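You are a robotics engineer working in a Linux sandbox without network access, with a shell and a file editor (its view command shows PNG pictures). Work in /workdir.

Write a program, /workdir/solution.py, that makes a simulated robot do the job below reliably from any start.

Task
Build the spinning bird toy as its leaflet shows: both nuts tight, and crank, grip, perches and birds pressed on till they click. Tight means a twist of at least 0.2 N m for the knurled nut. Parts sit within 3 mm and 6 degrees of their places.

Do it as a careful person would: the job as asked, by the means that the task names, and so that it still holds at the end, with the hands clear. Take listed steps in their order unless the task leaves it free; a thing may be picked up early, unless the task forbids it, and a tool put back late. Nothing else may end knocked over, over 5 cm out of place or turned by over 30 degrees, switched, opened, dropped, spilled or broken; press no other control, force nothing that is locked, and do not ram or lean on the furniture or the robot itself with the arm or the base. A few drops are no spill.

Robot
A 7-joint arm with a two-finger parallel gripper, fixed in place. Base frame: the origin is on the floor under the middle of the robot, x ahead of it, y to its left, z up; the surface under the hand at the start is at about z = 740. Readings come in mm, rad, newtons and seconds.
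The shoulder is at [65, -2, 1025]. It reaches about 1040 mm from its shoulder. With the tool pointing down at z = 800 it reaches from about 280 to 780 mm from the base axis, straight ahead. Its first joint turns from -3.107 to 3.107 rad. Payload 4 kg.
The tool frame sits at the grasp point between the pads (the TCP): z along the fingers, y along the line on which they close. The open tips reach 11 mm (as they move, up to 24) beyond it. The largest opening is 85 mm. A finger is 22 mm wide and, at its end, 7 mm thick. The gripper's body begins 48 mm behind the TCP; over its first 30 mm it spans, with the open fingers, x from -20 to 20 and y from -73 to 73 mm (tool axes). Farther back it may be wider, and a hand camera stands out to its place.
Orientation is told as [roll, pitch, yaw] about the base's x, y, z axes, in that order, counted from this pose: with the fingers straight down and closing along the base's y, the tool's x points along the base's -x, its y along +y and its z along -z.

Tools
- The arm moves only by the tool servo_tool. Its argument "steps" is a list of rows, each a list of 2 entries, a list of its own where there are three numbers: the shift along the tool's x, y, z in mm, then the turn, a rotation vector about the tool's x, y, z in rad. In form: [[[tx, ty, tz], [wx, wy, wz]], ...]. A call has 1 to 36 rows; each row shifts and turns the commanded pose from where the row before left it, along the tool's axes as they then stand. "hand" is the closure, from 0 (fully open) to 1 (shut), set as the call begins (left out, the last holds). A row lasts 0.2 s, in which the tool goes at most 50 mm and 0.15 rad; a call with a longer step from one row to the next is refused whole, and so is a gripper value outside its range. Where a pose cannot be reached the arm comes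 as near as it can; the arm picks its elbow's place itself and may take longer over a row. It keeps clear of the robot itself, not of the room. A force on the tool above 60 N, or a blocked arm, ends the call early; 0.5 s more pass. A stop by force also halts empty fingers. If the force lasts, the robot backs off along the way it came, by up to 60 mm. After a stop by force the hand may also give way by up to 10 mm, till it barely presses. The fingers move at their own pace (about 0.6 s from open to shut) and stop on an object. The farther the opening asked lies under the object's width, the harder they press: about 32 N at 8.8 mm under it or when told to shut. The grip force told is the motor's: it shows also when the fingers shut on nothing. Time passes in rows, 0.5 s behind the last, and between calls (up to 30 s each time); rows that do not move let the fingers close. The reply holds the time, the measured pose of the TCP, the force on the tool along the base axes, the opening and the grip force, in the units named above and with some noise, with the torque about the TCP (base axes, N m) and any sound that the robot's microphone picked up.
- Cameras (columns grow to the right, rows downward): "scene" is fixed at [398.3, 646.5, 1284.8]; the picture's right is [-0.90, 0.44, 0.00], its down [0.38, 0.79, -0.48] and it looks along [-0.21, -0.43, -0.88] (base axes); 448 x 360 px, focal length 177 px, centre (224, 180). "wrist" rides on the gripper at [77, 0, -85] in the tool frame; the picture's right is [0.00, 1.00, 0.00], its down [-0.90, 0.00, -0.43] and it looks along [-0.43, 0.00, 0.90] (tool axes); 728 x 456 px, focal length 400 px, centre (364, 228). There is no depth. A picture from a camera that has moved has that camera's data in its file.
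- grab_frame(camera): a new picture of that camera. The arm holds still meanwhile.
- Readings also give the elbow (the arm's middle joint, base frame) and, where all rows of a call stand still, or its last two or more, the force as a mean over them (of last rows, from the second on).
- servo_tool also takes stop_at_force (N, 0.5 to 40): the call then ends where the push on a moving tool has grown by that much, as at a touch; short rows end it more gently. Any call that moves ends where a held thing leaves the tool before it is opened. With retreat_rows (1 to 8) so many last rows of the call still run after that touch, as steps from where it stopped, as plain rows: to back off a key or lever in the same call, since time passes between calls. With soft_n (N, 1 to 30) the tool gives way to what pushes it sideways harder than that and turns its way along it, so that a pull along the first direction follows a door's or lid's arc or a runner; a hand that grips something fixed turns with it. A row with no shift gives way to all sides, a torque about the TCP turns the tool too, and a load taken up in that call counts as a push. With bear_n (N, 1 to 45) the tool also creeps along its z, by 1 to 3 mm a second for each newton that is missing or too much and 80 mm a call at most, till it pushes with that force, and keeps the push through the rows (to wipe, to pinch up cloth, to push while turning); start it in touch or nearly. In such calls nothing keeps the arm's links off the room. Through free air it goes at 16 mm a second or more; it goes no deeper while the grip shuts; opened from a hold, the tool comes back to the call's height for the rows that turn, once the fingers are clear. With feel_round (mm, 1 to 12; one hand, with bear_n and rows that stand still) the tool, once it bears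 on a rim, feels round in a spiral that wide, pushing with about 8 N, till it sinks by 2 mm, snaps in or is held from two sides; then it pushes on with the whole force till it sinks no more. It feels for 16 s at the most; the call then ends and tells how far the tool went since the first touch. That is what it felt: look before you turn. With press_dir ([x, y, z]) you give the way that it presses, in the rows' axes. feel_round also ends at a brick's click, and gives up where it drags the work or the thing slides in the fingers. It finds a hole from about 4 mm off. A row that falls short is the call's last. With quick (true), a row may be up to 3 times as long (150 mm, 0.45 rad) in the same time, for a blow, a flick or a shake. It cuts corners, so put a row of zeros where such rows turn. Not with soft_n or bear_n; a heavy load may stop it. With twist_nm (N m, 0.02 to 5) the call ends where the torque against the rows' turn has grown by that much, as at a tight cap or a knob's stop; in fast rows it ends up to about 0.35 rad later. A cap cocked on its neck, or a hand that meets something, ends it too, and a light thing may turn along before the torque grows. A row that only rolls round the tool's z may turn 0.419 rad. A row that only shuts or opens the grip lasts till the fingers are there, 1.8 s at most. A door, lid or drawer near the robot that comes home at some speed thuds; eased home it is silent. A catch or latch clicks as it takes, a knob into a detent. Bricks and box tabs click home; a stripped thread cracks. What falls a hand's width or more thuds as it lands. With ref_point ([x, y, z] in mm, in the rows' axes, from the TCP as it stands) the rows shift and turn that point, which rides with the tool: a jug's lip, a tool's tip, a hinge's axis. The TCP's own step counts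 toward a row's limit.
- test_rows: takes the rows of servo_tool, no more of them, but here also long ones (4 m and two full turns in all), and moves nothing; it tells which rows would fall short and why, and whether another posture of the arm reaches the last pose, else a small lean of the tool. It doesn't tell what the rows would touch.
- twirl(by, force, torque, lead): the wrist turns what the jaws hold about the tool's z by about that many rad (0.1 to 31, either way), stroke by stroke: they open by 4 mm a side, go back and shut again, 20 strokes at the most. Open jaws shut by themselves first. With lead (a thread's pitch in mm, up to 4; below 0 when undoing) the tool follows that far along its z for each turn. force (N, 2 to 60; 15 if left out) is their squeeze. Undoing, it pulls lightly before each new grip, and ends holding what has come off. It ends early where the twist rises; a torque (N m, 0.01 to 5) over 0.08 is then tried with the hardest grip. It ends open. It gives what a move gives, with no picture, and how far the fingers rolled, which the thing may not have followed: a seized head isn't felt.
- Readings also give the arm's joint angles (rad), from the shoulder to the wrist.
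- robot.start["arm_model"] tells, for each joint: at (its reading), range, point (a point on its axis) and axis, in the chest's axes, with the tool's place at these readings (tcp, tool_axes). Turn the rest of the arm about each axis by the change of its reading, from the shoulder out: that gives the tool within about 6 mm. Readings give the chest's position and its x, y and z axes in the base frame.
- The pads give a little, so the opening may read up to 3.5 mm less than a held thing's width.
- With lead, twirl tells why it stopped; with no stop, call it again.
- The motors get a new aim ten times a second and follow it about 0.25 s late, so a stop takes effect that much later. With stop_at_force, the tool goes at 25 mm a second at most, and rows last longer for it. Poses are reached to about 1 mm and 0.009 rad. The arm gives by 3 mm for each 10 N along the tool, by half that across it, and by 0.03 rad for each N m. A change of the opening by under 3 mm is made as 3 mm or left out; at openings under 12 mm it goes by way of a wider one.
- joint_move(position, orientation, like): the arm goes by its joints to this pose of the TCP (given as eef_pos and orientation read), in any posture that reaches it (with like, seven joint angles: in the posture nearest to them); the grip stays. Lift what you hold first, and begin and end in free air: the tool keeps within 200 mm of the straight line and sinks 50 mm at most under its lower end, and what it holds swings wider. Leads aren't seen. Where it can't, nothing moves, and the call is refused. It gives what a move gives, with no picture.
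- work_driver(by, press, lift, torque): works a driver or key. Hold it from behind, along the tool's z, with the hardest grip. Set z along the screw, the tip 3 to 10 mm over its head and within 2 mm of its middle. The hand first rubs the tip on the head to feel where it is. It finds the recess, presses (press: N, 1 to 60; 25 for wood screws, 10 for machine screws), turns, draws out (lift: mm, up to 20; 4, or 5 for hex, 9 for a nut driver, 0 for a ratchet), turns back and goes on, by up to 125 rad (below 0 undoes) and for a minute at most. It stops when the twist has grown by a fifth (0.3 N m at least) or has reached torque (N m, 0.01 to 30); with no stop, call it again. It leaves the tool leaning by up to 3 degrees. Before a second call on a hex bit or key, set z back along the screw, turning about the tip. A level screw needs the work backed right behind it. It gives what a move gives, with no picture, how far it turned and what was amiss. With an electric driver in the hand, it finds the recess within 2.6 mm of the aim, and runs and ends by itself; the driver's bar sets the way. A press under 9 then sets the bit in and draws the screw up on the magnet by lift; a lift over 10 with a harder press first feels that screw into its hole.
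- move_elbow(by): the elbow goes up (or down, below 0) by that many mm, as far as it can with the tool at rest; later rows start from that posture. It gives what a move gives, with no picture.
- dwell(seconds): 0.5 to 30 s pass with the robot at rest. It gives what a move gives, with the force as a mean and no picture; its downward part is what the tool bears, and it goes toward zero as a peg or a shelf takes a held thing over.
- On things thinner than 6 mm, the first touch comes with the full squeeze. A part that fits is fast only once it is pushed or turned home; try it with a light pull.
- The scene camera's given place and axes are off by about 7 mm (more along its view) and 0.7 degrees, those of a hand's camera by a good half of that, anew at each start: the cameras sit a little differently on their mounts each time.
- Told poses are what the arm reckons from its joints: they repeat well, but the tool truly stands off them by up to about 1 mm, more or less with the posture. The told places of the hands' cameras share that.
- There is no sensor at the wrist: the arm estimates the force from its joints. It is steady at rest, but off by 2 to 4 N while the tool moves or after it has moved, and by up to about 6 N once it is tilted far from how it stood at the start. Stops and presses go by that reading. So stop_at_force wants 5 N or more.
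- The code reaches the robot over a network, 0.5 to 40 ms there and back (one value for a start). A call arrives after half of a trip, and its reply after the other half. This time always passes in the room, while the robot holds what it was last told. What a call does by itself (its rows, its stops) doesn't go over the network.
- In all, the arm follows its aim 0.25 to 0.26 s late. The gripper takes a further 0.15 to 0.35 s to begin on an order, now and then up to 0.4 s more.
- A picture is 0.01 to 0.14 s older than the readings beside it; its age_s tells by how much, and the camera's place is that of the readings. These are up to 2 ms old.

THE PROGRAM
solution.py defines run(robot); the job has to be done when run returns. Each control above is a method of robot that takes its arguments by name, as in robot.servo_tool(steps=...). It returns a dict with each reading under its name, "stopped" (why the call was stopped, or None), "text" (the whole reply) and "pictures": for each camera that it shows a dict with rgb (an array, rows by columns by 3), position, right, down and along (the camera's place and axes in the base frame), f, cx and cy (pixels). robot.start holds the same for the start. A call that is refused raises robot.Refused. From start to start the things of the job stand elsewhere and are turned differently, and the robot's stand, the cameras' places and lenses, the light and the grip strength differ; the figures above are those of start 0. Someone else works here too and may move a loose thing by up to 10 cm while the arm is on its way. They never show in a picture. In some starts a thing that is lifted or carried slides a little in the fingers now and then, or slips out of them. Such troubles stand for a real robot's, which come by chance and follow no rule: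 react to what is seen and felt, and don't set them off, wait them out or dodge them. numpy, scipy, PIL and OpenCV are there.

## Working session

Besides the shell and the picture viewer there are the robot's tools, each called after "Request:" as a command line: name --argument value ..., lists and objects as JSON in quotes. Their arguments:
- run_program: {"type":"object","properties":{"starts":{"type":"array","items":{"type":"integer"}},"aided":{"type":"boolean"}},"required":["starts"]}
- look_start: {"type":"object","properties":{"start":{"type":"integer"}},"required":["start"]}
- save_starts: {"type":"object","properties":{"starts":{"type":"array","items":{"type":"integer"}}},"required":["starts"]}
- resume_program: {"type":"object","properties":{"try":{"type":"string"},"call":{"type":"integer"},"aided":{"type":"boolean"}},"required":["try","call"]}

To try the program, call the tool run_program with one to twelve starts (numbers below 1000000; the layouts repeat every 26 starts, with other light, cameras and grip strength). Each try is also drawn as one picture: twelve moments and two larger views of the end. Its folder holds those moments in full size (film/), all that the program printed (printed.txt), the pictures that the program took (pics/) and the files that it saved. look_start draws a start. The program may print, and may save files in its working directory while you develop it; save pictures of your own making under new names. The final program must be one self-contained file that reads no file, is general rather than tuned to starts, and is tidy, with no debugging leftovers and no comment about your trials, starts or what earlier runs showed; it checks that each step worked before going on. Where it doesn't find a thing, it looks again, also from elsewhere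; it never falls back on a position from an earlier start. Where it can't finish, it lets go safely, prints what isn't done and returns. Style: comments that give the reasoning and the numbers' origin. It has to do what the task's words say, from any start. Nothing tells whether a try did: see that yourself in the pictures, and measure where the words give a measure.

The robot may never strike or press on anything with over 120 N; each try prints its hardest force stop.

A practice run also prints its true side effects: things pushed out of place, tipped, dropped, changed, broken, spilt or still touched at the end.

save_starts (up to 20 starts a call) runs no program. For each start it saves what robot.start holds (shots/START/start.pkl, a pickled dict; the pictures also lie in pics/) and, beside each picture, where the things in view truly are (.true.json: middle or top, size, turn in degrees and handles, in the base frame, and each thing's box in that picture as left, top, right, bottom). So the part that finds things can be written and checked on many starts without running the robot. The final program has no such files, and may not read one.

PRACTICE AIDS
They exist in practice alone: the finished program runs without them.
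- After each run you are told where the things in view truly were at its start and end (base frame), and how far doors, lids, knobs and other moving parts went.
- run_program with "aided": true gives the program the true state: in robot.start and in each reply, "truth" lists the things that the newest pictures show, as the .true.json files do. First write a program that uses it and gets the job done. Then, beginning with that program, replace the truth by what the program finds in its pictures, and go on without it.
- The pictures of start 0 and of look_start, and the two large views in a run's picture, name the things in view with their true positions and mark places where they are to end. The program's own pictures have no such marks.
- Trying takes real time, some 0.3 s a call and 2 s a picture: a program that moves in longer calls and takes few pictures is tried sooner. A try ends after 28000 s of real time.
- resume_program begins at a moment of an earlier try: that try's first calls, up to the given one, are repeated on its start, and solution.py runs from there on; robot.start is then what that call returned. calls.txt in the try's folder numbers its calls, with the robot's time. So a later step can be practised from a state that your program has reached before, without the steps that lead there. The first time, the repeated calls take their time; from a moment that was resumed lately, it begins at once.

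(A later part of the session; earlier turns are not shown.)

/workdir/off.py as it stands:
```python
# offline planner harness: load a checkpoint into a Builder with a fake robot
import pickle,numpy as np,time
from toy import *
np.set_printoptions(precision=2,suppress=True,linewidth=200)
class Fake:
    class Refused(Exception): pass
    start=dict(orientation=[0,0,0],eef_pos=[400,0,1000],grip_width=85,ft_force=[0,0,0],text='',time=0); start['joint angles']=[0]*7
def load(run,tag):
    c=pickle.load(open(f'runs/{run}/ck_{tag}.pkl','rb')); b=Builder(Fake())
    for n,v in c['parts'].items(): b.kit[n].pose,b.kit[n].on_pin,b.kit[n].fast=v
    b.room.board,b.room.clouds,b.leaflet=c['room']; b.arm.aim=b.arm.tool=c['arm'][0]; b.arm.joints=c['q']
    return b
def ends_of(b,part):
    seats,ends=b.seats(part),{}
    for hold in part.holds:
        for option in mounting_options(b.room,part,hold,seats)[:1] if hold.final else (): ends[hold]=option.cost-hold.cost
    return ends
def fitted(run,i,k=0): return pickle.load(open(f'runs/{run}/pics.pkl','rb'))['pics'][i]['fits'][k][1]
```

```bash
cd /workdir && ls && wc -l src/* && cat t36.py && cat src/p4_vision.py
```

```text
P.pkl
__pycache__
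ba.py
ba2.py
ba3.py
bak
build.py
cal.pkl
dev0.py
ds.py
dv.py
e.py
ed.py
exp
inst.pkl
kin_test.py
lf.pkl
log.txt
models.py
mont.py
o1.txt
o2.txt
off.py
old_p8_job.py
os.pkl
pics
pv.py
runs
sheet.py
shots
solution.py
src
start0
t1.py
t10.py
t11.py
t12.py
t13.py
t14.py
t15.py
t16.py
t17.py
t18.py
t2.py
t20.py
t21.py
t22.py
t23.py
t24.py
t25.py
t26.py
t27.py
t28.py
t3.py
t30.py
t31.py
t32.py
t33.py
t34.py
t35.py
t36.py
t4.py
t5.py
t6.py
t7.py
t8.py
t9.py
t_cal.py
t_init.py
t_ov.py
tab.py
toy.py
tr.py
v
    99 src/p1_geom.py
   174 src/p2_parts.py
   205 src/p3_arm.py
   363 src/p4_vision.py
   174 src/p5_room.py
   365 src/p6_plan.py
   257 src/p7_find.py
   333 src/p8_observe.py
   472 src/p9_build.py
    11 src/p9z_run.py
  2453 total
from off import *
from t27 import mk
import sys,json,glob
from scipy.optimize import least_squares
def own(run,idx):
    P=pickle.load(open(f'runs/{run}/pics.pkl','rb'))['pics']
    v=mk(P,idx); pl=P[idx[0]]['fits'][0][1]; m,pl,q=calibrate(BASE,pl,v)
    M=[]
    for x in v:
        p2,q2=fit(BASE,pl,[x],(8,6,4,2,2)); M.append(Match(BASE,p2,x,2))
    return P,v,pl,m,q,M
def solve(v,pl,m,M,extra):
    f0=v[0].focal; c0=v[0].centre.copy()
    def res(x):
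        r=[]
        for k,(w,a) in enumerate(zip(v,M)):
            w.correct(nudged(m,x[6:12]*[1,1,1,.01,.01,.01])); 
            w.focal=f0*(1+x[12]*.01*extra[0]); px=w.project(carry(nudged(pl,x[:6]*[1,1,1,.01,.01,.01]),a.points))
            rr=np.sum((px-c0)**2,1)/f0**2; px=c0+(px-c0)*(1+x[13]*.01*extra[1]*rr[:,None])
            r.append(np.sum((a.found-px)*a.normals,1)*a.sure)
        return np.concatenate(r)
    s=least_squares(res,np.zeros(14),loss='cauchy',f_scale=.7); r=res(s.x); sure=np.concatenate([a.sure for a in M])
    print(extra,'q',np.mean(sure*np.exp(-(r/np.maximum(sure,1e-3)/1.2)**2)).round(2),s.x[6:],nudged(m,s.x[6:12]*[1,1,1,.01,.01,.01])[:3,3])
    res(np.zeros(14))
for run,idx in (('022_start191',range(13,21)),('022_start191',range(34,42)),('021_start158',range(13,21)),('022_start177',range(13,21))):
    P,v,pl,m,q,M=own(run,list(idx)); print(run,q,v[0].focal,[round(P[i].get('age_s',-1),2) for i in idx],m[:3,3],np.degrees(rotvec(m)),pl[:3,3],pl[2,:3])
    for e in ((0,0),(1,0),(1,1)): solve(v,pl,m,M,e)
    for x in v:
        p2,q2=fit(BASE,pl,[x],(8,6,4,2)); d=inv(x.camera)@pl@inv(p2)@x.camera; print('    ',round(q2,2),d[:3,3],np.degrees(rotvec(d)))


# ----------------------------------------------------------------------------------------------
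# Pictures: colours, outlines, and fitting a shape's outline to the edges seen
# ----------------------------------------------------------------------------------------------

# Hue from, hue to (degrees) and least saturation of each material, after white balance.
COLOURS = {"red": (-20, 10, 0.36), "brown": (9, 30, 0.24), "walnut": (9, 30, 0.22),
           "wood": (22, 39, 0.27), "yellow": (38, 60, 0.45), "green": (80, 150, 0.22),
           "blue": (198, 240, 0.38), "orange": (14, 36, 0.55)}
UNDECIDED = 0.45     # the likeness that tells neither for nor against a colour


def hue_and_saturation(rgb):
    r, g, b = np.moveaxis(rgb, -1, 0)
    top = np.maximum(np.maximum(r, g), b)
    hue = np.degrees(np.arctan2(np.sqrt(3) * (g - b), 2 * r - g - b))
    # The 12 grey levels added keep the grain of dark pixels from passing for colour.
    return hue, (top - np.minimum(np.minimum(r, g), b)) / (top + 12)


def likeness(hue, saturation, colour):
    """From 0 to 1: how well pixels match a material's colour."""
    first, last, least = COLOURS[colour]
    inside = (last - first) / 2 - np.abs(wrap(hue - (first + last) / 2, 360))
    return np.clip(0.5 + inside / 6, 0, 1) * np.clip(0.5 + (saturation - least) / 0.16, 0, 1)


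class View:
    """A picture of the hand camera, with the place it was taken from."""

    def __init__(self, picture, width, mount_error=np.eye(4)):
        rgb = cv2.GaussianBlur(picture["rgb"].astype(np.float32), (0, 0), 0.6)
        # Board and table are all but grey and fill most pictures: they give the white balance.
        sample = rgb[::4, ::4].reshape(-1, 3)
        sample = sample[(sample.min(1) > 35) & (sample.max(1) < 250)]
        tints = sample / sample.mean(1, keepdims=True)
        cast = np.ones(3)
        for allowed in (0.14, 0.07):
            grey = tints[np.abs(tints - cast).max(1) < allowed]
            cast = np.median(grey, axis=0) if len(grey) > 300 else cast
        self.rgb = rgb / cast.astype(np.float32)
        axes = np.c_[picture["right"], picture["down"], picture["along"]]
        self.told = pose(picture["position"], Rotation.from_matrix(axes).as_matrix())
        self.focal = picture["f"]
        self.centre = np.array([picture["cx"], picture["cy"]]) - 0.5
        self.size = np.array(rgb.shape[1::-1])
        self.tool = self.told @ inv(MOUNT)
        low, high = hand_boxes(width)
        fingers = Shape([("black", a + CORNERS * (b - a)) for a, b in zip(low[:10], high[:10])])
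        self.hand = {fingers: self.tool}     # shapes and poses of the fingers and of what they hold
        self.masks, self.counts = {}, 1.0
        self.correct(mount_error)

    def correct(self, mount_error):
        self.camera = self.told @ mount_error
        self.eye = self.camera[:3, 3]

    def project(self, points):
        local = (points - self.eye) @ self.camera[:3, :3]
        return local[..., :2] / np.maximum(local[..., 2:], 1e-3) * self.focal + self.centre

    def rays(self, pixels):
        flat = (np.asarray(pixels, float) - self.centre) / self.focal
        return unit(np.insert(flat, 2, 1.0, axis=-1)) @ self.camera[:3, :3].T

    def on_plane(self, pixels, z):
        rays = self.rays(pixels)
        return self.eye + rays * (z - self.eye[2]) / np.minimum(rays[..., 2:], -1e-3)

    def inside(self, pixels, margin=2):
        return np.all((pixels > margin) & (pixels < self.size - 1 - margin), axis=-1)

    def sample(self, pixels, image=None):
        grid = np.asarray(pixels, np.float32)
        return cv2.remap(self.rgb if image is None else image, grid[..., 0], grid[..., 1],
                         cv2.INTER_LINEAR, borderMode=cv2.BORDER_REPLICATE)

    def mask(self, colour, blur=0.0):
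        if (colour, blur) not in self.masks:
            mask = likeness(*hue_and_saturation(self.rgb), colour).astype(np.float32)
            mask = UNDECIDED + self.counts * (mask - UNDECIDED)
            self.masks[colour, blur] = cv2.GaussianBlur(mask, (0, 0), blur) if blur else mask
        return self.masks[colour, blur]

    def blocked(self, rays, distances, others, colours=None):
        """Whether any of the others (shape, pose) lies on these rays before the distances.

        With colours, a piece that lies behind also counts if it has the ray's colour.
        """
        hidden = np.zeros(len(rays), bool)
        for shape, place in others:
            eye, local = carry(inv(place), self.eye), rays @ place[:3, :3]
            near = length(np.cross(shape.middle - eye, local)) < shape.radius
            if near.any():
                met = shape.hits(eye, local[near])
                hidden[near] |= met.min(axis=1) < distances[near]
                if colours is not None:
                    behind = np.char.replace(shape.colours, "walnut", "brown")[met.argmin(axis=1)]
                    hidden[near] |= np.isfinite(met.min(axis=1)) & (behind == colours[near])
        return hidden


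def outline(shape, place, view, others=(), keen=False, spacing=2.5):
    """The visible outline: points (shape's frame), outward normals (pixels), colours inside.

    Unless keen, it leaves out what stands against another thing of the same colour.
    """
    points, normals, owners = [], [], []
    loops = []
    for index, (colour, corners) in enumerate(shape.pieces):
        if colour == "plain":
            continue
        pixels = view.project(carry(place, corners))
        order = cv2.convexHull(pixels.astype(np.float32), returnPoints=False)[:, 0]
        loops.append((index, corners[order], pixels[order]))
    eye = carry(inv(place), view.eye)
    for index, (_, x, z, radius, facing) in enumerate(shape.circles, len(shape.pieces)):
        corners = circle(radius, z, x, 48)
        steepness = (eye[2] - z) / length(eye - [x, 0, z])
        if facing * steepness > 0.2 if facing else abs(steepness) < 0.7:
            loops.append((index, corners, view.project(carry(place, corners))))
    for index, corners, pixels in loops:
        edges = np.roll(pixels, -1, axis=0) - pixels
        side = np.sign(np.sum(pixels[:, 0] * edges[:, 1] - pixels[:, 1] * edges[:, 0]))
        run = np.r_[0, np.cumsum(length(edges))]
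        at = np.arange(spacing / 2, min(run[-1], 4000), spacing)
        edge = np.searchsorted(run, at) - 1
        share = ((at - run[edge]) / (run[edge + 1] - run[edge]))[:, None]
        points.append(corners[edge] * (1 - share) + corners[(edge + 1) % len(corners)] * share)
        normals.append(side * unit(edges[edge, ::-1] * [1, -1]))
        owners.append(np.full(len(at), index))
    points, normals, owners = np.vstack(points), np.vstack(normals), np.concatenate(owners)
    colours = np.array([*shape.colours, *[ring[0] for ring in shape.circles]])
    # An edge shows where the ray just outside it meets nothing nearer, nor the same colour.
    pixels = view.project(carry(place, points))
    rays, distances = view.rays(pixels + 1.5 * normals), length(points - eye)
    met = shape.hits(eye, rays @ place[:3, :3])
    count = len(shape.pieces)
    on_face = owners >= count
    alike = (colours[:count] == colours[owners, None]) & ~on_face[:, None]
    hides = (met < distances[:, None] - np.where(on_face, 3.0, -1.0)[:, None]) | (alike & (met < 1e9))
    hides[np.flatnonzero(~on_face), owners[~on_face]] = False
    shown = ~hides.any(axis=1) & view.inside(pixels, 4)
    hand = [item for item in view.hand.items() if item[0] is not shape]
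    shown &= ~view.blocked(rays, distances, [*hand, *others], None if keen else colours[owners])
    return points[shown], normals[shown], colours[owners[shown]]


def find_edges(view, pixels, normals, colours, reach, keen):
    """How far along each normal the colour ends (pixels), and how surely (0 to 1).

    keen: any step in the picture counts too, as shaded flanks lose their colour. That is only
    safe where the pose is all but known.
    """
    steps = np.arange(-reach - 4, reach + 4.01, 0.5)
    rgb = view.sample(pixels[:, None] + normals[:, None] * steps[:, None])
    hue, saturation = hue_and_saturation(rgb)
    drop = np.zeros((len(pixels), len(steps) - 16))
    for colour in np.unique(colours):
        rows = colours == colour
        light = np.log(rgb[rows].mean(axis=2) + 10)
        rise = light[:, 10:-6] - light[:, 6:-10]
        if colour in COLOURS:
            total = np.cumsum(likeness(hue[rows], saturation[rows], colour), axis=1)
            drop[rows] = (total[:, 7:-9] - total[:, 2:-14] - total[:, 13:-3] + total[:, 8:-8]) / 5
        else:    # bare metal has no colour of its own: a step of 10 % in brightness is a sure edge
            drop[rows] = np.abs(rise) / (np.abs(rise) + 0.08)
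        if colour == "brown":    # its shaded side is too dark to show a hue
            drop[rows] = np.maximum(drop[rows], np.clip(rise * 2, 0, 0.7))
    if keen:
        change = np.abs(np.log((rgb[:, 10:-6] + 15) / (rgb[:, 6:-10] + 15))).max(axis=2)
        drop = np.maximum(drop, 0.8 * change / (change + 0.15))
    offsets = steps[8:-8]
    best = np.argmax(drop * (1 - 0.4 * (offsets / reach) ** 2), axis=1)
    rows = np.arange(len(pixels))
    sure = np.clip((drop[rows, best] - 0.15) / 0.4, 0, 1)
    # The colour test only finds the pixel; the edge lies where the mix of both sides is steepest.
    window = rgb[rows[:, None], best[:, None] + np.arange(3, 14)]
    mix = np.sum(window * unit(window[:, :2].sum(1) - window[:, -2:].sum(1))[:, None], axis=2)
    slope = np.maximum(mix[:, :-2] - mix[:, 2:], 0) ** 2 + 1e-6
    # Shading makes coloured parts look half a pixel smaller than their known sizes.
    shaded = 0.45 * np.isin(colours, list(COLOURS))
    return offsets[best] + slope @ np.arange(-2, 2.01, 0.5) / slope.sum(axis=1) + shaded, sure


class Match:
    """A shape's outline in one view, paired with the edges found near it."""

    def __init__(self, shape, place, view, reach, others=(), keen=False):
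        self.view = view
        self.points, self.normals, colours = outline(shape, place, view, others, keen)
        self.found, self.sure = np.zeros((0, 2)), np.zeros(0)
        if len(self.points):
            pixels = view.project(carry(place, self.points))
            offsets, self.sure = find_edges(view, pixels, self.normals, colours, reach, keen and reach < 4)
            self.found = pixels + self.normals * offsets[:, None]

    def linearised(self, place):
        """The misses (pixels), and how a small move of the shape or the camera makes up for them."""
        view, seen = self.view, inv(self.view.camera) @ place
        local = carry(seen, self.points)
        flat = local[:, :2] / local[:, 2:]
        pull = np.c_[self.normals, -np.sum(self.normals * flat, axis=1)] * view.focal / local[:, 2:]
        own = pull @ seen[:3, :3]
        misses = np.sum((self.found - flat * view.focal - view.centre) * self.normals, axis=1)
        return misses, np.c_[own, np.cross(self.points, own)], -np.c_[pull, np.cross(local, pull)]


def nudged(place, step):
    return place @ pose(step[:3], rot(step[3:6]))


def fit(shape, place, views, reaches=(8, 5, 3, 2), others=(), prior=None, keen=False):
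    """Moves the shape till its outline lies on the edges in all views.

    prior: (pose, frame, six standard deviations along and about that frame's axes).
    Returns the pose, and the share of the outline that lies on an edge.
    """
    quality = 0.0
    for reach in reaches:
        matches = [Match(shape, place, view, reach, others, keen) for view in views]
        sure = np.concatenate([match.sure for match in matches])
        if len(sure) < 12:
            return place, 0.0
        for _ in range(3):
            misses, rows, _ = map(np.concatenate, zip(*[match.linearised(place) for match in matches]))
            weights = sure / (1 + (misses / (0.25 * reach)) ** 2)
            # Light damping holds still what the outline cannot tell, as the spin of a cylinder.
            normal = rows.T @ (rows * weights[:, None]) + np.diag([0.3] * 3 + [300.0] * 3)
            pull = rows.T @ (weights * misses)
            if prior is not None:    # neighbouring edge points err together: count them as 2 px off
                expected, frame, spread = prior
                off = inv(frame) @ place @ inv(expected) @ frame
                own = inv(frame) @ place
                lever = np.cross(own[:3, 3], own[:3, :3].T).T
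                carried = np.block([[own[:3, :3], lever], [np.zeros((3, 3)), own[:3, :3]]])
                stiff = carried.T * (2.0 / np.asarray(spread, float)) ** 2
                normal += stiff @ carried
                pull -= stiff @ np.r_[off[:3, 3], rotvec(off)]
            place = nudged(place, np.linalg.solve(normal, pull))
        quality = np.mean(sure * np.exp(-(misses / 1.2) ** 2))
    return place, quality


def calibrate(shape, place, views):
    """Finds the camera's true seat on the hand, from views of one shape from all round."""
    mount_error = np.eye(4)
    for view in views:
        view.correct(mount_error)
    for reach in (3, 2, 2, 2):
        matches = []
        for view in views:    # at first the views disagree, so each finds its edges by itself
            own = place
            if reach == 3:
                own, _ = fit(shape, place, [view], (16, 10, 6, 4),
                             prior=(place, place, [5, 5, 5, 0.02, 0.02, 0.03]))
            matches.append(Match(shape, own, view, reach))
        sure = np.concatenate([match.sure for match in matches])
        for scale in (20, 3, 1, 0.5) if reach == 3 else (0.5, 0.5):
            misses, *rows = map(np.concatenate, zip(*[match.linearised(place) for match in matches]))
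            rows, weights = np.hstack(rows), sure / (1 + (misses / scale) ** 2)
            damping = np.diag([0.3] * 3 + [300.0] * 3 + [0.3] * 3 + [1e4] * 3)
            step = np.linalg.solve(rows.T @ (rows * weights[:, None]) + damping, rows.T @ (weights * misses))
            place, mount_error = nudged(place, step), nudged(mount_error, step[6:])
            for view in views:
                view.correct(mount_error)
    return mount_error, place, np.mean(sure * np.exp(-(misses / 1.2) ** 2))


def even_tilts(step):
    return [turned(swing(Z, up)) for up in even_directions(step)]


TURNS = np.concatenate([tilt @ spins(20) for tilt in even_tilts(rad(18))])


def overlap(shape, places, views):
    """For each pose, how much of the silhouette lies on the shape's colours, less what lies beside."""
    points, normals, colours = shape.facets
    world = points @ places[:, :3, :3].transpose(0, 2, 1) + places[:, None, :3, 3]
    total = np.zeros(len(places))
    for view in views:
        sight = np.einsum("nij,ni->nj", places[:, :3, :3], view.eye - world.mean(axis=1))
        sizes = np.maximum(sight @ normals.T, 0) / length(sight)[:, None] ** 3
        sizes *= shape.exposed[np.argmax(sight @ SIGHTS.T, axis=1)]
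        pixels = view.project(world)
        tests = [(colour, colour, 1) for colour in set(colours) & set(COLOURS)]
        # A bird's white wing is known by lacking the body's colour.
        for colour, sought, sign in tests + [("white", shape.colour, -1)] * ("white" in colours):
            own = colours == colour
            likely = view.sample(pixels[:, own], view.mask(sought, 1.0)) - UNDECIDED
            total += sign * np.sum(sizes[:, own] * likely, axis=1)
    return total


# On either side of a nut: rings in its hole, round the hole, just inside the rim and just outside.
NUT_RINGS = np.array([np.vstack([circle(radius, z, count=10) for radius, z in zip((2.6, 6, 11, 14.2), heights)])
                      for heights in ([0, 0, NUT_BOSS, NUT_BOSS], [NUT_TOP] * 4)])


def nut_marks(places, views):
    """For each pose of a nut, how plainly the views show its dark hole and its rim: up to 1 each."""
    marks, weights = np.zeros((2, len(places)))
    for view in views:
        facing = np.sum(places[:, :3, 2] * unit(view.eye - places[:, :3, 3]), axis=1)
        world = NUT_RINGS[(facing > 0) * 1] @ places[:, :3, :3].transpose(0, 2, 1) + places[:, None, :3, 3]
        light = np.log(view.sample(view.project(world)).mean(axis=2) + 10) / 0.3    # 30 % counts in full
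        hole, face, rim, beyond = np.split(light, 4, axis=1)
        weight = np.clip(np.abs(facing) * 4 - 0.8, 0, 1)    # a face seen edge-on tells nothing
        steps = np.clip([face - hole, np.abs(rim - beyond), -np.abs(rim - face)], -1, 1)
        marks, weights = marks + weight * steps.sum(axis=0).mean(axis=1), weights + weight
    return marks / np.maximum(weights, 0.6 * len(views))


def rough_nut_poses(middle, views, count):
    """The best few of all tilts, each at its best place within 15 mm of that middle."""
    shifts = np.mgrid[-15:16:2.5, -15:16:2.5, -15:16:3.0].reshape(3, -1).T
    found = []
    for tilt in even_tilts(rad(24)):
        places = np.tile(pose(middle) @ tilt @ pose(-NUT.middle), (len(shifts), 1, 1))
        places[:, :3, 3] += shifts
        scores = nut_marks(places, views)
        found.append((scores.max(), places[scores.argmax()]))
    return [place for _, place in sorted(found, key=lambda item: -item[0])[:count]]


def rough_poses(shape, places, views, count, spread):
    """The best few of the poses, each bettered by trying others round it.

    spread: how far these may lie, along and about the base's axes.
    """
    kept = []
    for index in np.argsort(-overlap(shape, places, views))[:400]:
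        if len(kept) < 3 * count and all(np.sum(places[index, :3, :3] * places[k, :3, :3]) < 2.7 for k in kept):
            kept.append(index)
    places, random = places[kept] @ pose(shape.centroid), np.random.default_rng(1)
    for size in (1.5, 1, 1, 0.7, 0.7, 0.5, 0.3):
        nudges = random.normal(size=(40, 6)) * size * spread
        nudges[0] = 0
        tried = np.repeat(places[:, None], 40, axis=1)
        tried[..., :3, :3] = Rotation.from_rotvec(nudges[:, 3:]).as_matrix() @ tried[..., :3, :3]
        tried[..., :3, 3] += nudges[:, :3]
        scores = overlap(shape, tried.reshape(-1, 4, 4) @ pose(-shape.centroid), views).reshape(-1, 40)
        places = tried[np.arange(len(kept)), scores.argmax(axis=1)]
    return list(places[np.argsort(-scores.max(axis=1))[:count]] @ pose(-shape.centroid))


def blob_middle(colour, near, radius, views, z=None):
    """Where the rays through the middles of the colour's patches round that point meet (at z)."""
    normal, pull = 0.002 * np.eye(3), 0.002 * near
    if z is not None:
        normal, pull = normal + np.diag(100 * Z), pull + 100 * z * Z
    for view in views:
        rows, columns = np.nonzero(view.mask(colour) > 0.5)
        pixels, centre = np.c_[columns, rows], view.project(near)
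        for _ in range(3):
            close = pixels[length(pixels - centre) < radius * view.focal / length(near - view.eye)]
            centre = close.mean(axis=0) if len(close) else centre
        ray = view.rays(centre)
        across = np.eye(3) - np.outer(ray, ray)
        normal, pull = normal + across, pull + across @ view.eye
    return np.linalg.solve(normal, pull)
```

```bash
cd /workdir && cat t27.py t35.py off.py && cat src/p8_observe.py
```

```text
# re-evaluate measure / candidate fits of a kind in earlier runs with the present code
from off import *
import sys,cv2,re,glob
from multiprocessing import Pool
def mk(P,idx):
    out=[]
    for i in idx:
        q=dict(P[i]); q['rgb']=cv2.imdecode(q['rgb'],1); out.append(View(q,q['width'],q['m']))
    return out
def one(a):
    run,what,kind=a; P=pickle.load(open(f'runs/{run}/pics.pkl','rb'))['pics']; out=[]; n=0
    b=load(run,'green_gear'); seen=set()
    for l in open(f'runs/{run}/log.txt'):
        m=re.match(rf'(\d+) {what} (\w* ?{kind}) q(\S+) at \[(.*?)\].*tilt (\S+) pics \[(.*?)\]',l)
        if not m or (m[4],m[6]) in seen: continue
        seen.add((m[4],m[6])); n+=1
        if n>14: break
        part=b.kit[m[2]]; mid=np.array(m[4].split(),float); idx=list(map(int,m[6].split(','))); V=mk(P,idx)
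        if what=='candidate' and int(m[1])<100:
            for v in V: v.correct(P[-1]['m'])
        t=time.process_time(); pl,q=best_fit(b.room,part,guesses(b.room,part,mid,V,[]),V,[])
        out.append(f"{run[-3:]} {m[1]:>4} {m[2]:10} old q{m[3]} {mid.astype(int)} tilt {m[5]:>5} | new q{q:.2f} {carry(pl,part.shape.middle).round().astype(int)} tilt {np.degrees(np.arccos(pl[2,2])):.0f} sunk {sunk(b.room,part,pl):.1f} "+(f"marks {nut_marks(pl[None],V)[:,0]}" if kind=='nut' else '')+f" {idx} {time.process_time()-t:.1f}s")
    return out
if __name__=='__main__':
    runs=[r[5:] for r in sorted(glob.glob('runs/'+sys.argv[3]+'*'))]
    for o in Pool(2).map(one,[(r,sys.argv[1],sys.argv[2]) for r in runs]): print('\n'.join(o))
from off import *
from t27 import mk
from dv import draw,sheet
import sys
run=sys.argv[1]; P=pickle.load(open(f'runs/{run}/pics.pkl','rb'))['pics']; idx=list(map(int,sys.argv[2].split(',')))
v=mk(P,idx); pl=P[idx[0]]['fits'][0][1]
m,pl,q=calibrate(BASE,pl,v); print(q,m[:3,3],np.degrees(rotvec(m)),pl[:3,3],pl[2,:3])
for x in v: 
    p2,q2=fit(BASE,pl,[x],(6,4,2)); print(round(fit(BASE,pl,[x],(2,),prior=(pl,pl,[1e-3]*3+[1e-5]*3))[1],2),round(q2,2),(inv(pl)@p2)[:3,3],np.degrees(rotvec(inv(pl)@p2)))
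sheet([draw(x,[(BASE,pl)],None,0,1,str(i)) for i,x in zip(idx,v)][::2],'v/s.png',2)
# offline planner harness: load a checkpoint into a Builder with a fake robot
import pickle,numpy as np,time
from toy import *
np.set_printoptions(precision=2,suppress=True,linewidth=200)
class Fake:
    class Refused(Exception): pass
    start=dict(orientation=[0,0,0],eef_pos=[400,0,1000],grip_width=85,ft_force=[0,0,0],text='',time=0); start['joint angles']=[0]*7
def load(run,tag):
    c=pickle.load(open(f'runs/{run}/ck_{tag}.pkl','rb')); b=Builder(Fake())
    for n,v in c['parts'].items(): b.kit[n].pose,b.kit[n].on_pin,b.kit[n].fast=v
    b.room.board,b.room.clouds,b.leaflet=c['room']; b.arm.aim=b.arm.tool=c['arm'][0]; b.arm.joints=c['q']
    return b
def ends_of(b,part):
    seats,ends=b.seats(part),{}
    for hold in part.holds:
        for option in mounting_options(b.room,part,hold,seats)[:1] if hold.final else (): ends[hold]=option.cost-hold.cost
    return ends
def fitted(run,i,k=0): return pickle.load(open(f'runs/{run}/pics.pkl','rb'))['pics'][i]['fits'][k][1]


# ----------------------------------------------------------------------------------------------
# Looking: the observer moves the hand camera about and keeps track of where everything is
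# ----------------------------------------------------------------------------------------------

GOOD_FIT = 0.5       # a right pose lays 0.65 to 0.9 of the outline on edges, a wrong one under 0.4
SCAN_HEIGHT = 340.0  # from here the hand passes over everything, and a nut is still 30 pixels wide


class Observer:
    def __init__(self, robot):
        self.robot, self.arm, self.room, self.kit = robot, Arm(robot), Room(), make_kit()
        self.base = self.kit["base"]
        self.mount_error, self.leaflet = np.eye(4), None
        self.part = self.hold = self.held = None     # what is in the hand, how, and its pose there

    def log(self, *words):  #DEV
        pass  #DEV
  #DEV
    def put(self, part, place):
        part.pose = place
        self.room.clouds[part.name] = carry(place, part.shape.skin()[0])

    def forget(self, part):
        part.pose = None
        self.room.clouds.pop(part.name, None)

    def put_toy(self, place):
        """Notes a new pose of the base, and so of all that is mounted on it."""
        shift = place @ inv(self.base.pose)
        for part in self.kit.values():
            if part is self.base or part.on_pin:
                self.put(part, shift @ part.pose)

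    def loose_parts(self, *without):
        return [part for part in self.kit.values()
                if part is not self.base and not part.on_pin and part not in without]

    def others(self, *without):
        return [(part.shape, part.pose) for part in self.kit.values()
                if part.pose is not None and part is not self.part and part not in without]

    def covers(self, colour=None, *without):
        """What to blank out of a view: the leaflet and the known parts, or where they show that colour."""
        found = []
        for shape, place in self.others(*without):
            rings = [(own, circle(radius, z, x)) for own, x, z, radius, _ in shape.circles]
            found += [(carry(place, corners), int(colour not in (None, own)))
                      for own, corners in shape.pieces + rings]
        return sorted(found, key=lambda cover: cover[0][:, 2].max()) + leaflet_tiles(self.leaflet)

    # -- getting about

    def snap(self):
        reply = self.robot.grab_frame(camera="wrist")
        view = View(reply["pictures"]["wrist"], self.arm.width, self.mount_error)
        self.frame = reply  #DEV
        if self.part:
            view.hand[self.part.shape] = view.tool @ self.held
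        return view

    def surroundings(self):
        """The points to keep clear of, and those of what is held (in the tool frame)."""
        if self.part is None:
            return self.room.obstacles(), None
        return self.room.obstacles([self.part.name]), carry(self.held, self.part.shape.skin(5.0)[0])

    def travel(self, goal, width=None, may_untwist=True):
        """Goes to the goal through free air. Returns False if there is no way."""
        arm, (points, load) = self.arm, self.surroundings()
        widths = [arm.width] if width is None else sorted([arm.width, width], reverse=True)
        out_of_reach = False
        for on_the_way in widths:    # where room is short, the fingers are at their narrower opening
            for poses in ways(self.room, arm.aim, goal, on_the_way, points, load, arm.joints[6]):
                if not arm.reaches(poses):
                    self.log("refused", arm.joints, arm.why)  #DEV
                    out_of_reach = True
                    continue
                if on_the_way < arm.width:
                    arm.go([], width=width)
                late = on_the_way < (width or 0)
                arm.go(poses, width=None if late else width, rest=1)
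                if late:
                    arm.go([], width=width)
                return True
        return out_of_reach and may_untwist and self.untwist() and self.travel(goal, width, False)

    def untwist(self):
        """Restores the arm's posture if it has drifted, high up. Returns whether it has done so."""
        arm = self.arm
        if not arm.is_twisted():
            return False
        towards, (points, load) = heading(arm.aim[:3, 3] - SHOULDER), self.surroundings()
        self.log("untwist", arm.joints)  #DEV
        # The wrist keeps its spin for now, as joint 7 may be near its end.
        high = outlook(towards)
        high[:3, :3] = tool_axes(lean_of(high), spin_of(arm.aim))
        for poses in itertools.islice(ways(self.room, arm.aim, high, arm.width, points, load, 0.0), 1):
            arm.follow(poses, rest=1)
        done = arm.tool[2, 3] > TABLE_Z + 280 and arm.untwist(towards)
        self.log("untwisted", done, arm.joints)  #DEV
        return done

    def look(self, target, distance, wish):
        """A view of the target from where wish, given the directions to the camera, is least."""
        tools, backs = viewpoints(target, distance)
        strains = strain(tools)
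        costs = (wish(backs, tools) + 3 * strains ** 2 + 1e3 * (strains > 0.9)
                 + length(tools[:, :3, 3] - self.arm.aim[:3, 3]) / 300
                 + 0.3 * np.abs(last_joint(tools) - self.arm.joints[6]))
        points, load = self.surroundings()
        around = points[np.abs(length(points - target) - distance / 2 - 20) < distance / 2 - 20] - target
        tries = 0
        for index in np.argsort(costs):
            if costs[index] > 500 or tries == 8:
                break
            along = around @ backs[index]
            if (np.any((along > 0) & (length(around) ** 2 - along ** 2 < 12 ** 2))
                    or min(self.room.clearance(tools[index], OPEN, points, load)) < 12):
                continue
            tries += 1
            if self.travel(tools[index], None if self.part else OPEN):
                return self.snap()
        return None

    def look_round(self, target, distance, count=2, slant=0.4, views=()):
        """So many more views of the target, from directions 40 degrees apart where that can be."""
        views = list(views)
        for _ in range(count):
            def wish(backs, _):
                return 3 * np.abs(angle_between(backs, Z) - slant) + sum(
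                    8 * np.maximum(0.7 - angle_between(backs, view.eye - target), 0) for view in views)
            view = self.look(target, distance, wish) or self.look(target, distance + 70, wish)
            views += [view] if view else []
        if not views:
            raise Trouble("there is no place to look from")
        return views

    def scan(self, across=30.0):
        """Views straight down along the board, so close together that three show each spot."""
        board = self.room.board
        targets = carry(board, [[along, across, 0] for along in np.arange(-440, 441, 110)])
        if length(targets[-1] - self.arm.aim[:3, 3]) < length(targets[0] - self.arm.aim[:3, 3]):
            targets = targets[::-1]
        views = [self.look(target, SCAN_HEIGHT, lambda backs, tools: 4 * angle_between(backs, Z)
                           + 2 * np.abs(tools[:, :3, 1] @ board[:3, 0])) for target in targets]
        return [view for view in views if view]

    def overview(self, headings):
        """Views outwards from a ring that lies higher than anything on the table."""
        arm, views = self.arm, []
        for towards in sorted(rad(headings), reverse=bool(heading(arm.aim[:3, 3]) > 0.3)):
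            if (views or arm.untwist(towards)) and self.travel(outlook(towards), OPEN):
                views.append(self.snap())
                arm.rebias(views[-1].tool, 1 / len(views))
        return views

    # -- finding things

    def board_chart(self, cell):
        """The board and a strip of the table round it."""
        return Chart(self.room.board, -BOARD_HALF - [130, 80], BOARD_HALF + [130, 150], cell)

    def survey(self):
        """Finds the board, the leaflet and all parts, and calibrates the camera on the base."""
        room, high = self.room, self.overview([70, 35, 0, -35])
        room.board, score = find_board(high)
        if score < 0.015:    # a board in plain sight gives 0.025 to 0.06
            high += self.overview([105, 52, 17, -17, -70])
            room.board, score = find_board(high)
        if score < 0.01:
            raise Trouble("the work board is not to be seen")
        views = self.scan()
        chart = self.board_chart(4.0)
        room.clouds["leaflet"] = leaflet_cloud(find_leaflet(high + views, room.board), 20)
        room.clouds["unsorted"] = np.vstack([coloured_points(colour, views, chart, np.arange(10, 116, 8))
                                             for colour in PINS])
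        close = self.calibrate(find_plank(self.base, views, chart, BASE_HEIGHT))
        for view in high + views:
            view.correct(self.mount_error)
        room.set_board(find_board(views, room.board)[0])
        self.leaflet = find_leaflet(high + views + close, room.board)
        room.clouds["leaflet"] = leaflet_cloud(self.leaflet, 6)
        self.find_parts(self.loose_parts(), views, self.board_chart(4.0))
        del room.clouds["unsorted"]
        # The board carries wooden pegs and a cradle, up to 13 mm high, that fingertips could meet.
        tops = coloured_points("wood", views, Chart(room.board, 6 - BOARD_HALF, BOARD_HALF - 6, 2.0),
                               (4, 7, 10, 13), self.covers(), 0.5)
        room.clouds["fixtures"] = np.vstack([tops, tops - 4 * Z])
        self.log("survey", views + high)  #DEV

    def calibrate(self, places):
        """Views of the base with the wrist spun all round give the camera's true seat."""
        self.put(self.base, places[0])
        views = [self.look(places[0][:3, 3], distance, lambda backs, tools: 4 * np.abs(
                 angle_between(backs, Z) - slant) + 3 * np.abs(last_joint(tools) - joint))
                 for joint, slant, distance in ((0, 0.1, 260), (-1.4, 0.7, 200), (-2.4, 0.3, 200),
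                                                (-2.4, 0.8, 230), (0, 0.8, 200), (1.4, 0.7, 200),
                                                (2.4, 0.3, 170), (2.4, 0.8, 230))]
        views = [view for view in views if view]
        if len(views) < 4:
            raise Trouble("the base cannot be seen from enough sides")
        mount_error, place, quality = max((calibrate(BASE, place, views) for place in places),
                                          key=lambda found: found[2])
        self.log("calibrate", self.base, quality, place, views)  #DEV
        if quality < 0.6:
            raise Trouble("the views of the base do not agree")
        self.mount_error = mount_error
        for view in views:
            view.correct(mount_error)
        self.put(self.base, place)
        return views

    def find_parts(self, parts, views, chart, sure=False):
        """Looks for the parts on the chart.

        What is known already is blanked out of the views, so the dull parts come last. A part
        that is still missing may lie on another, or in an odd attitude that fits badly from afar.
        """
        parts = sorted(parts, key=lambda part: {"bridge": -1, "grip": 1, "nut": 2}.get(part.kind, 0))
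        for least, on_others in ((0.58, False), (GOOD_FIT, True), (0.3, False))[:3 - sure]:
            for part in parts:
                if part.pose is None:
                    place, quality = self.find_part(part, views, chart, on_others)
                    if quality > least:
                        self.put(part, self.settled(part, place))

    def find_part(self, part, views, chart, on_others):
        colour, planks = part.shape.colour, []
        covers = self.covers(colour if on_others and part.kind != "nut" else None)
        if part.kind in ("base", "bridge"):
            planks = [find_plank(part, views, chart, top, covers)
                      for top in ((BASE_HEIGHT,) if part is self.base else (15, 45))]
            middles = [carry(places[0], part.shape.middle) for places in planks]
        elif part.kind == "nut":
            if on_others:
                covers = leaflet_tiles(self.leaflet) + [(carry(place, NUT.corners), 0) for shape, place in
                                                        self.others() if shape is NUT]
            middles = round_points(views, chart, covers, 30 if on_others else 4)[:12 if on_others else 6]
        else:
            heights = np.arange(-7, max(PERCHES.get(colour, 0), 30 * on_others) + 50, chart.cell)
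            middles = heaps(coloured_points(colour, views, chart, heights, covers), part.shape.radius + 4)[:5]
        best = None, 0.0
        for index, middle in enumerate(middles):
            near = views_of(middle, views)
            if len(near) > 1 and best[1] < 0.66 and all(length(middle - dud) > 15 for dud in part.duds):
                starts = [planks[index]] if planks else guesses(self.room, part, middle, near, self.covers(colour))
                place, quality = best_fit(self.room, part, starts, near, self.others(part))
                self.log("candidate", part, quality, place, near)  #DEV
                best = max(best, (place, quality), key=lambda found: found[1])
        return best

    def settled(self, part, place):
        """The pose, set right by the knowledge that a loose part rests on what is under it."""
        if part is self.base:
            return place
        resting, angle = nearest_rest(part, place)
        # Outlines give the tilt to 2 degrees; that of the short, dark grip only to 4.
        place = resting if angle < rad(6 if part.kind == "grip" else 3.5) else place
        depth = sunk(self.room, part, place)
        return moved(place, Z * depth) if -1.5 < depth < 3 else place

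    def measure(self, part):
        """Looks at a loose part closely. Returns whether it is about where it was thought to be."""
        big = part.kind in ("base", "bridge")
        views, best = [], (part.pose, 0.0)
        for count, slant in ((2 + big, 0.4), (2, 0.75)):
            views = self.look_round(part.middle(), max(150, 110 + 1.1 * part.shape.radius), count, slant, views)
            starts = [[part.pose, best[0]] + [part.pose @ turned(Z * np.pi)] * (part.kind == "bridge")]
            if not big:
                covers = self.covers(part.shape.colour, part)
                starts = itertools.chain(starts, guesses(self.room, part, part.middle(), views, covers))
            best = place, quality = best_fit(self.room, part, starts, views, self.others(part))
            self.log("measure", part, quality, place, views)  #DEV
            if not 0.3 < quality < 0.6:    # else more views may settle it
                break
        if quality > GOOD_FIT and part is self.base:
            self.put_toy(place)
        elif quality > GOOD_FIT:
            self.put(part, self.settled(part, place))
        return quality > GOOD_FIT

    def search(self, part):
        """Looks for a part that has gone: first round its last place, then all over the table."""
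        old, last = part.pose, None if part.pose is None else part.middle()
        self.forget(part)
        try:
            if last is not None:
                last[2], span = self.room.board[2, 3], 170 + part.shape.radius
                # Aiming 45 mm up keeps the line of sight clear of the toy, on which it may lie.
                self.find_parts([part], self.look_round(last + Z * 45, SCAN_HEIGHT - 45, 3, 0.35),
                                Chart(pose(last), (-span, -span), (span, span), 4.0), sure=True)
            if part.pose is None:
                self.find_parts([part], self.scan(-70) + self.scan(130), self.board_chart(4.0))
        finally:
            if part is self.base:    # what is mounted has gone with it
                found, part.pose = old if part.pose is None else part.pose, old
                # The gears hide the rings that tell its ends apart; a push does not turn it round.
                self.put_toy(found @ turned(Z * np.pi * (found[:3, 0] @ old[:3, 0] < 0)))
        if part.pose is None:
            part.duds = []
            raise Trouble(f"the {part.name} is nowhere to be seen")

    def locate(self, part):
        """Measures where the part is, after a search if it is not where it was."""
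        if part.pose is not None and self.measure(part):
            return
        for _ in range(3):
            self.search(part)
            if self.measure(part):
                return
            part.duds.append(part.middle())
        raise Trouble(f"the {part.name} cannot be made out")

    def inspect(self, part, seat):
        """Looks at a part that has been put on. Returns its height above its seat, or None."""
        views = self.look_round(carry(seat, part.shape.middle), max(150, 110 + 0.9 * part.shape.radius),
                                slant=0.8)
        others, prior = self.others(part), (seat, seat, [0.5, 0.5, 5, 0.005, 0.005, 1])
        places = [moved(seat, Z * up) for up in (0, 4, 8)]
        place, quality = max((fit(part.shape, place, views, (6, 4, 2), others, prior) for place in places),
                             key=lambda found: found[1])
        if quality < GOOD_FIT and part.symmetry < ROUND and part.freedom > 1:    # it may have been spun
            places = [seat @ turned(Z * angle / part.symmetry) for angle in rad(np.arange(0, 360, 20))]
            place, quality = max((fit(part.shape, place, views, (8, 4, 2), others, (place, *prior[1:]))
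                                  for place in places), key=lambda found: found[1])
        self.log("inspect", part, quality, place, views)  #DEV
        if quality < 0.35:
            return None
        own = inv(seat) @ place
        self.put(part, seat @ turned(Z * heading(own[:3, 0])))
        return own[2, 3]
```

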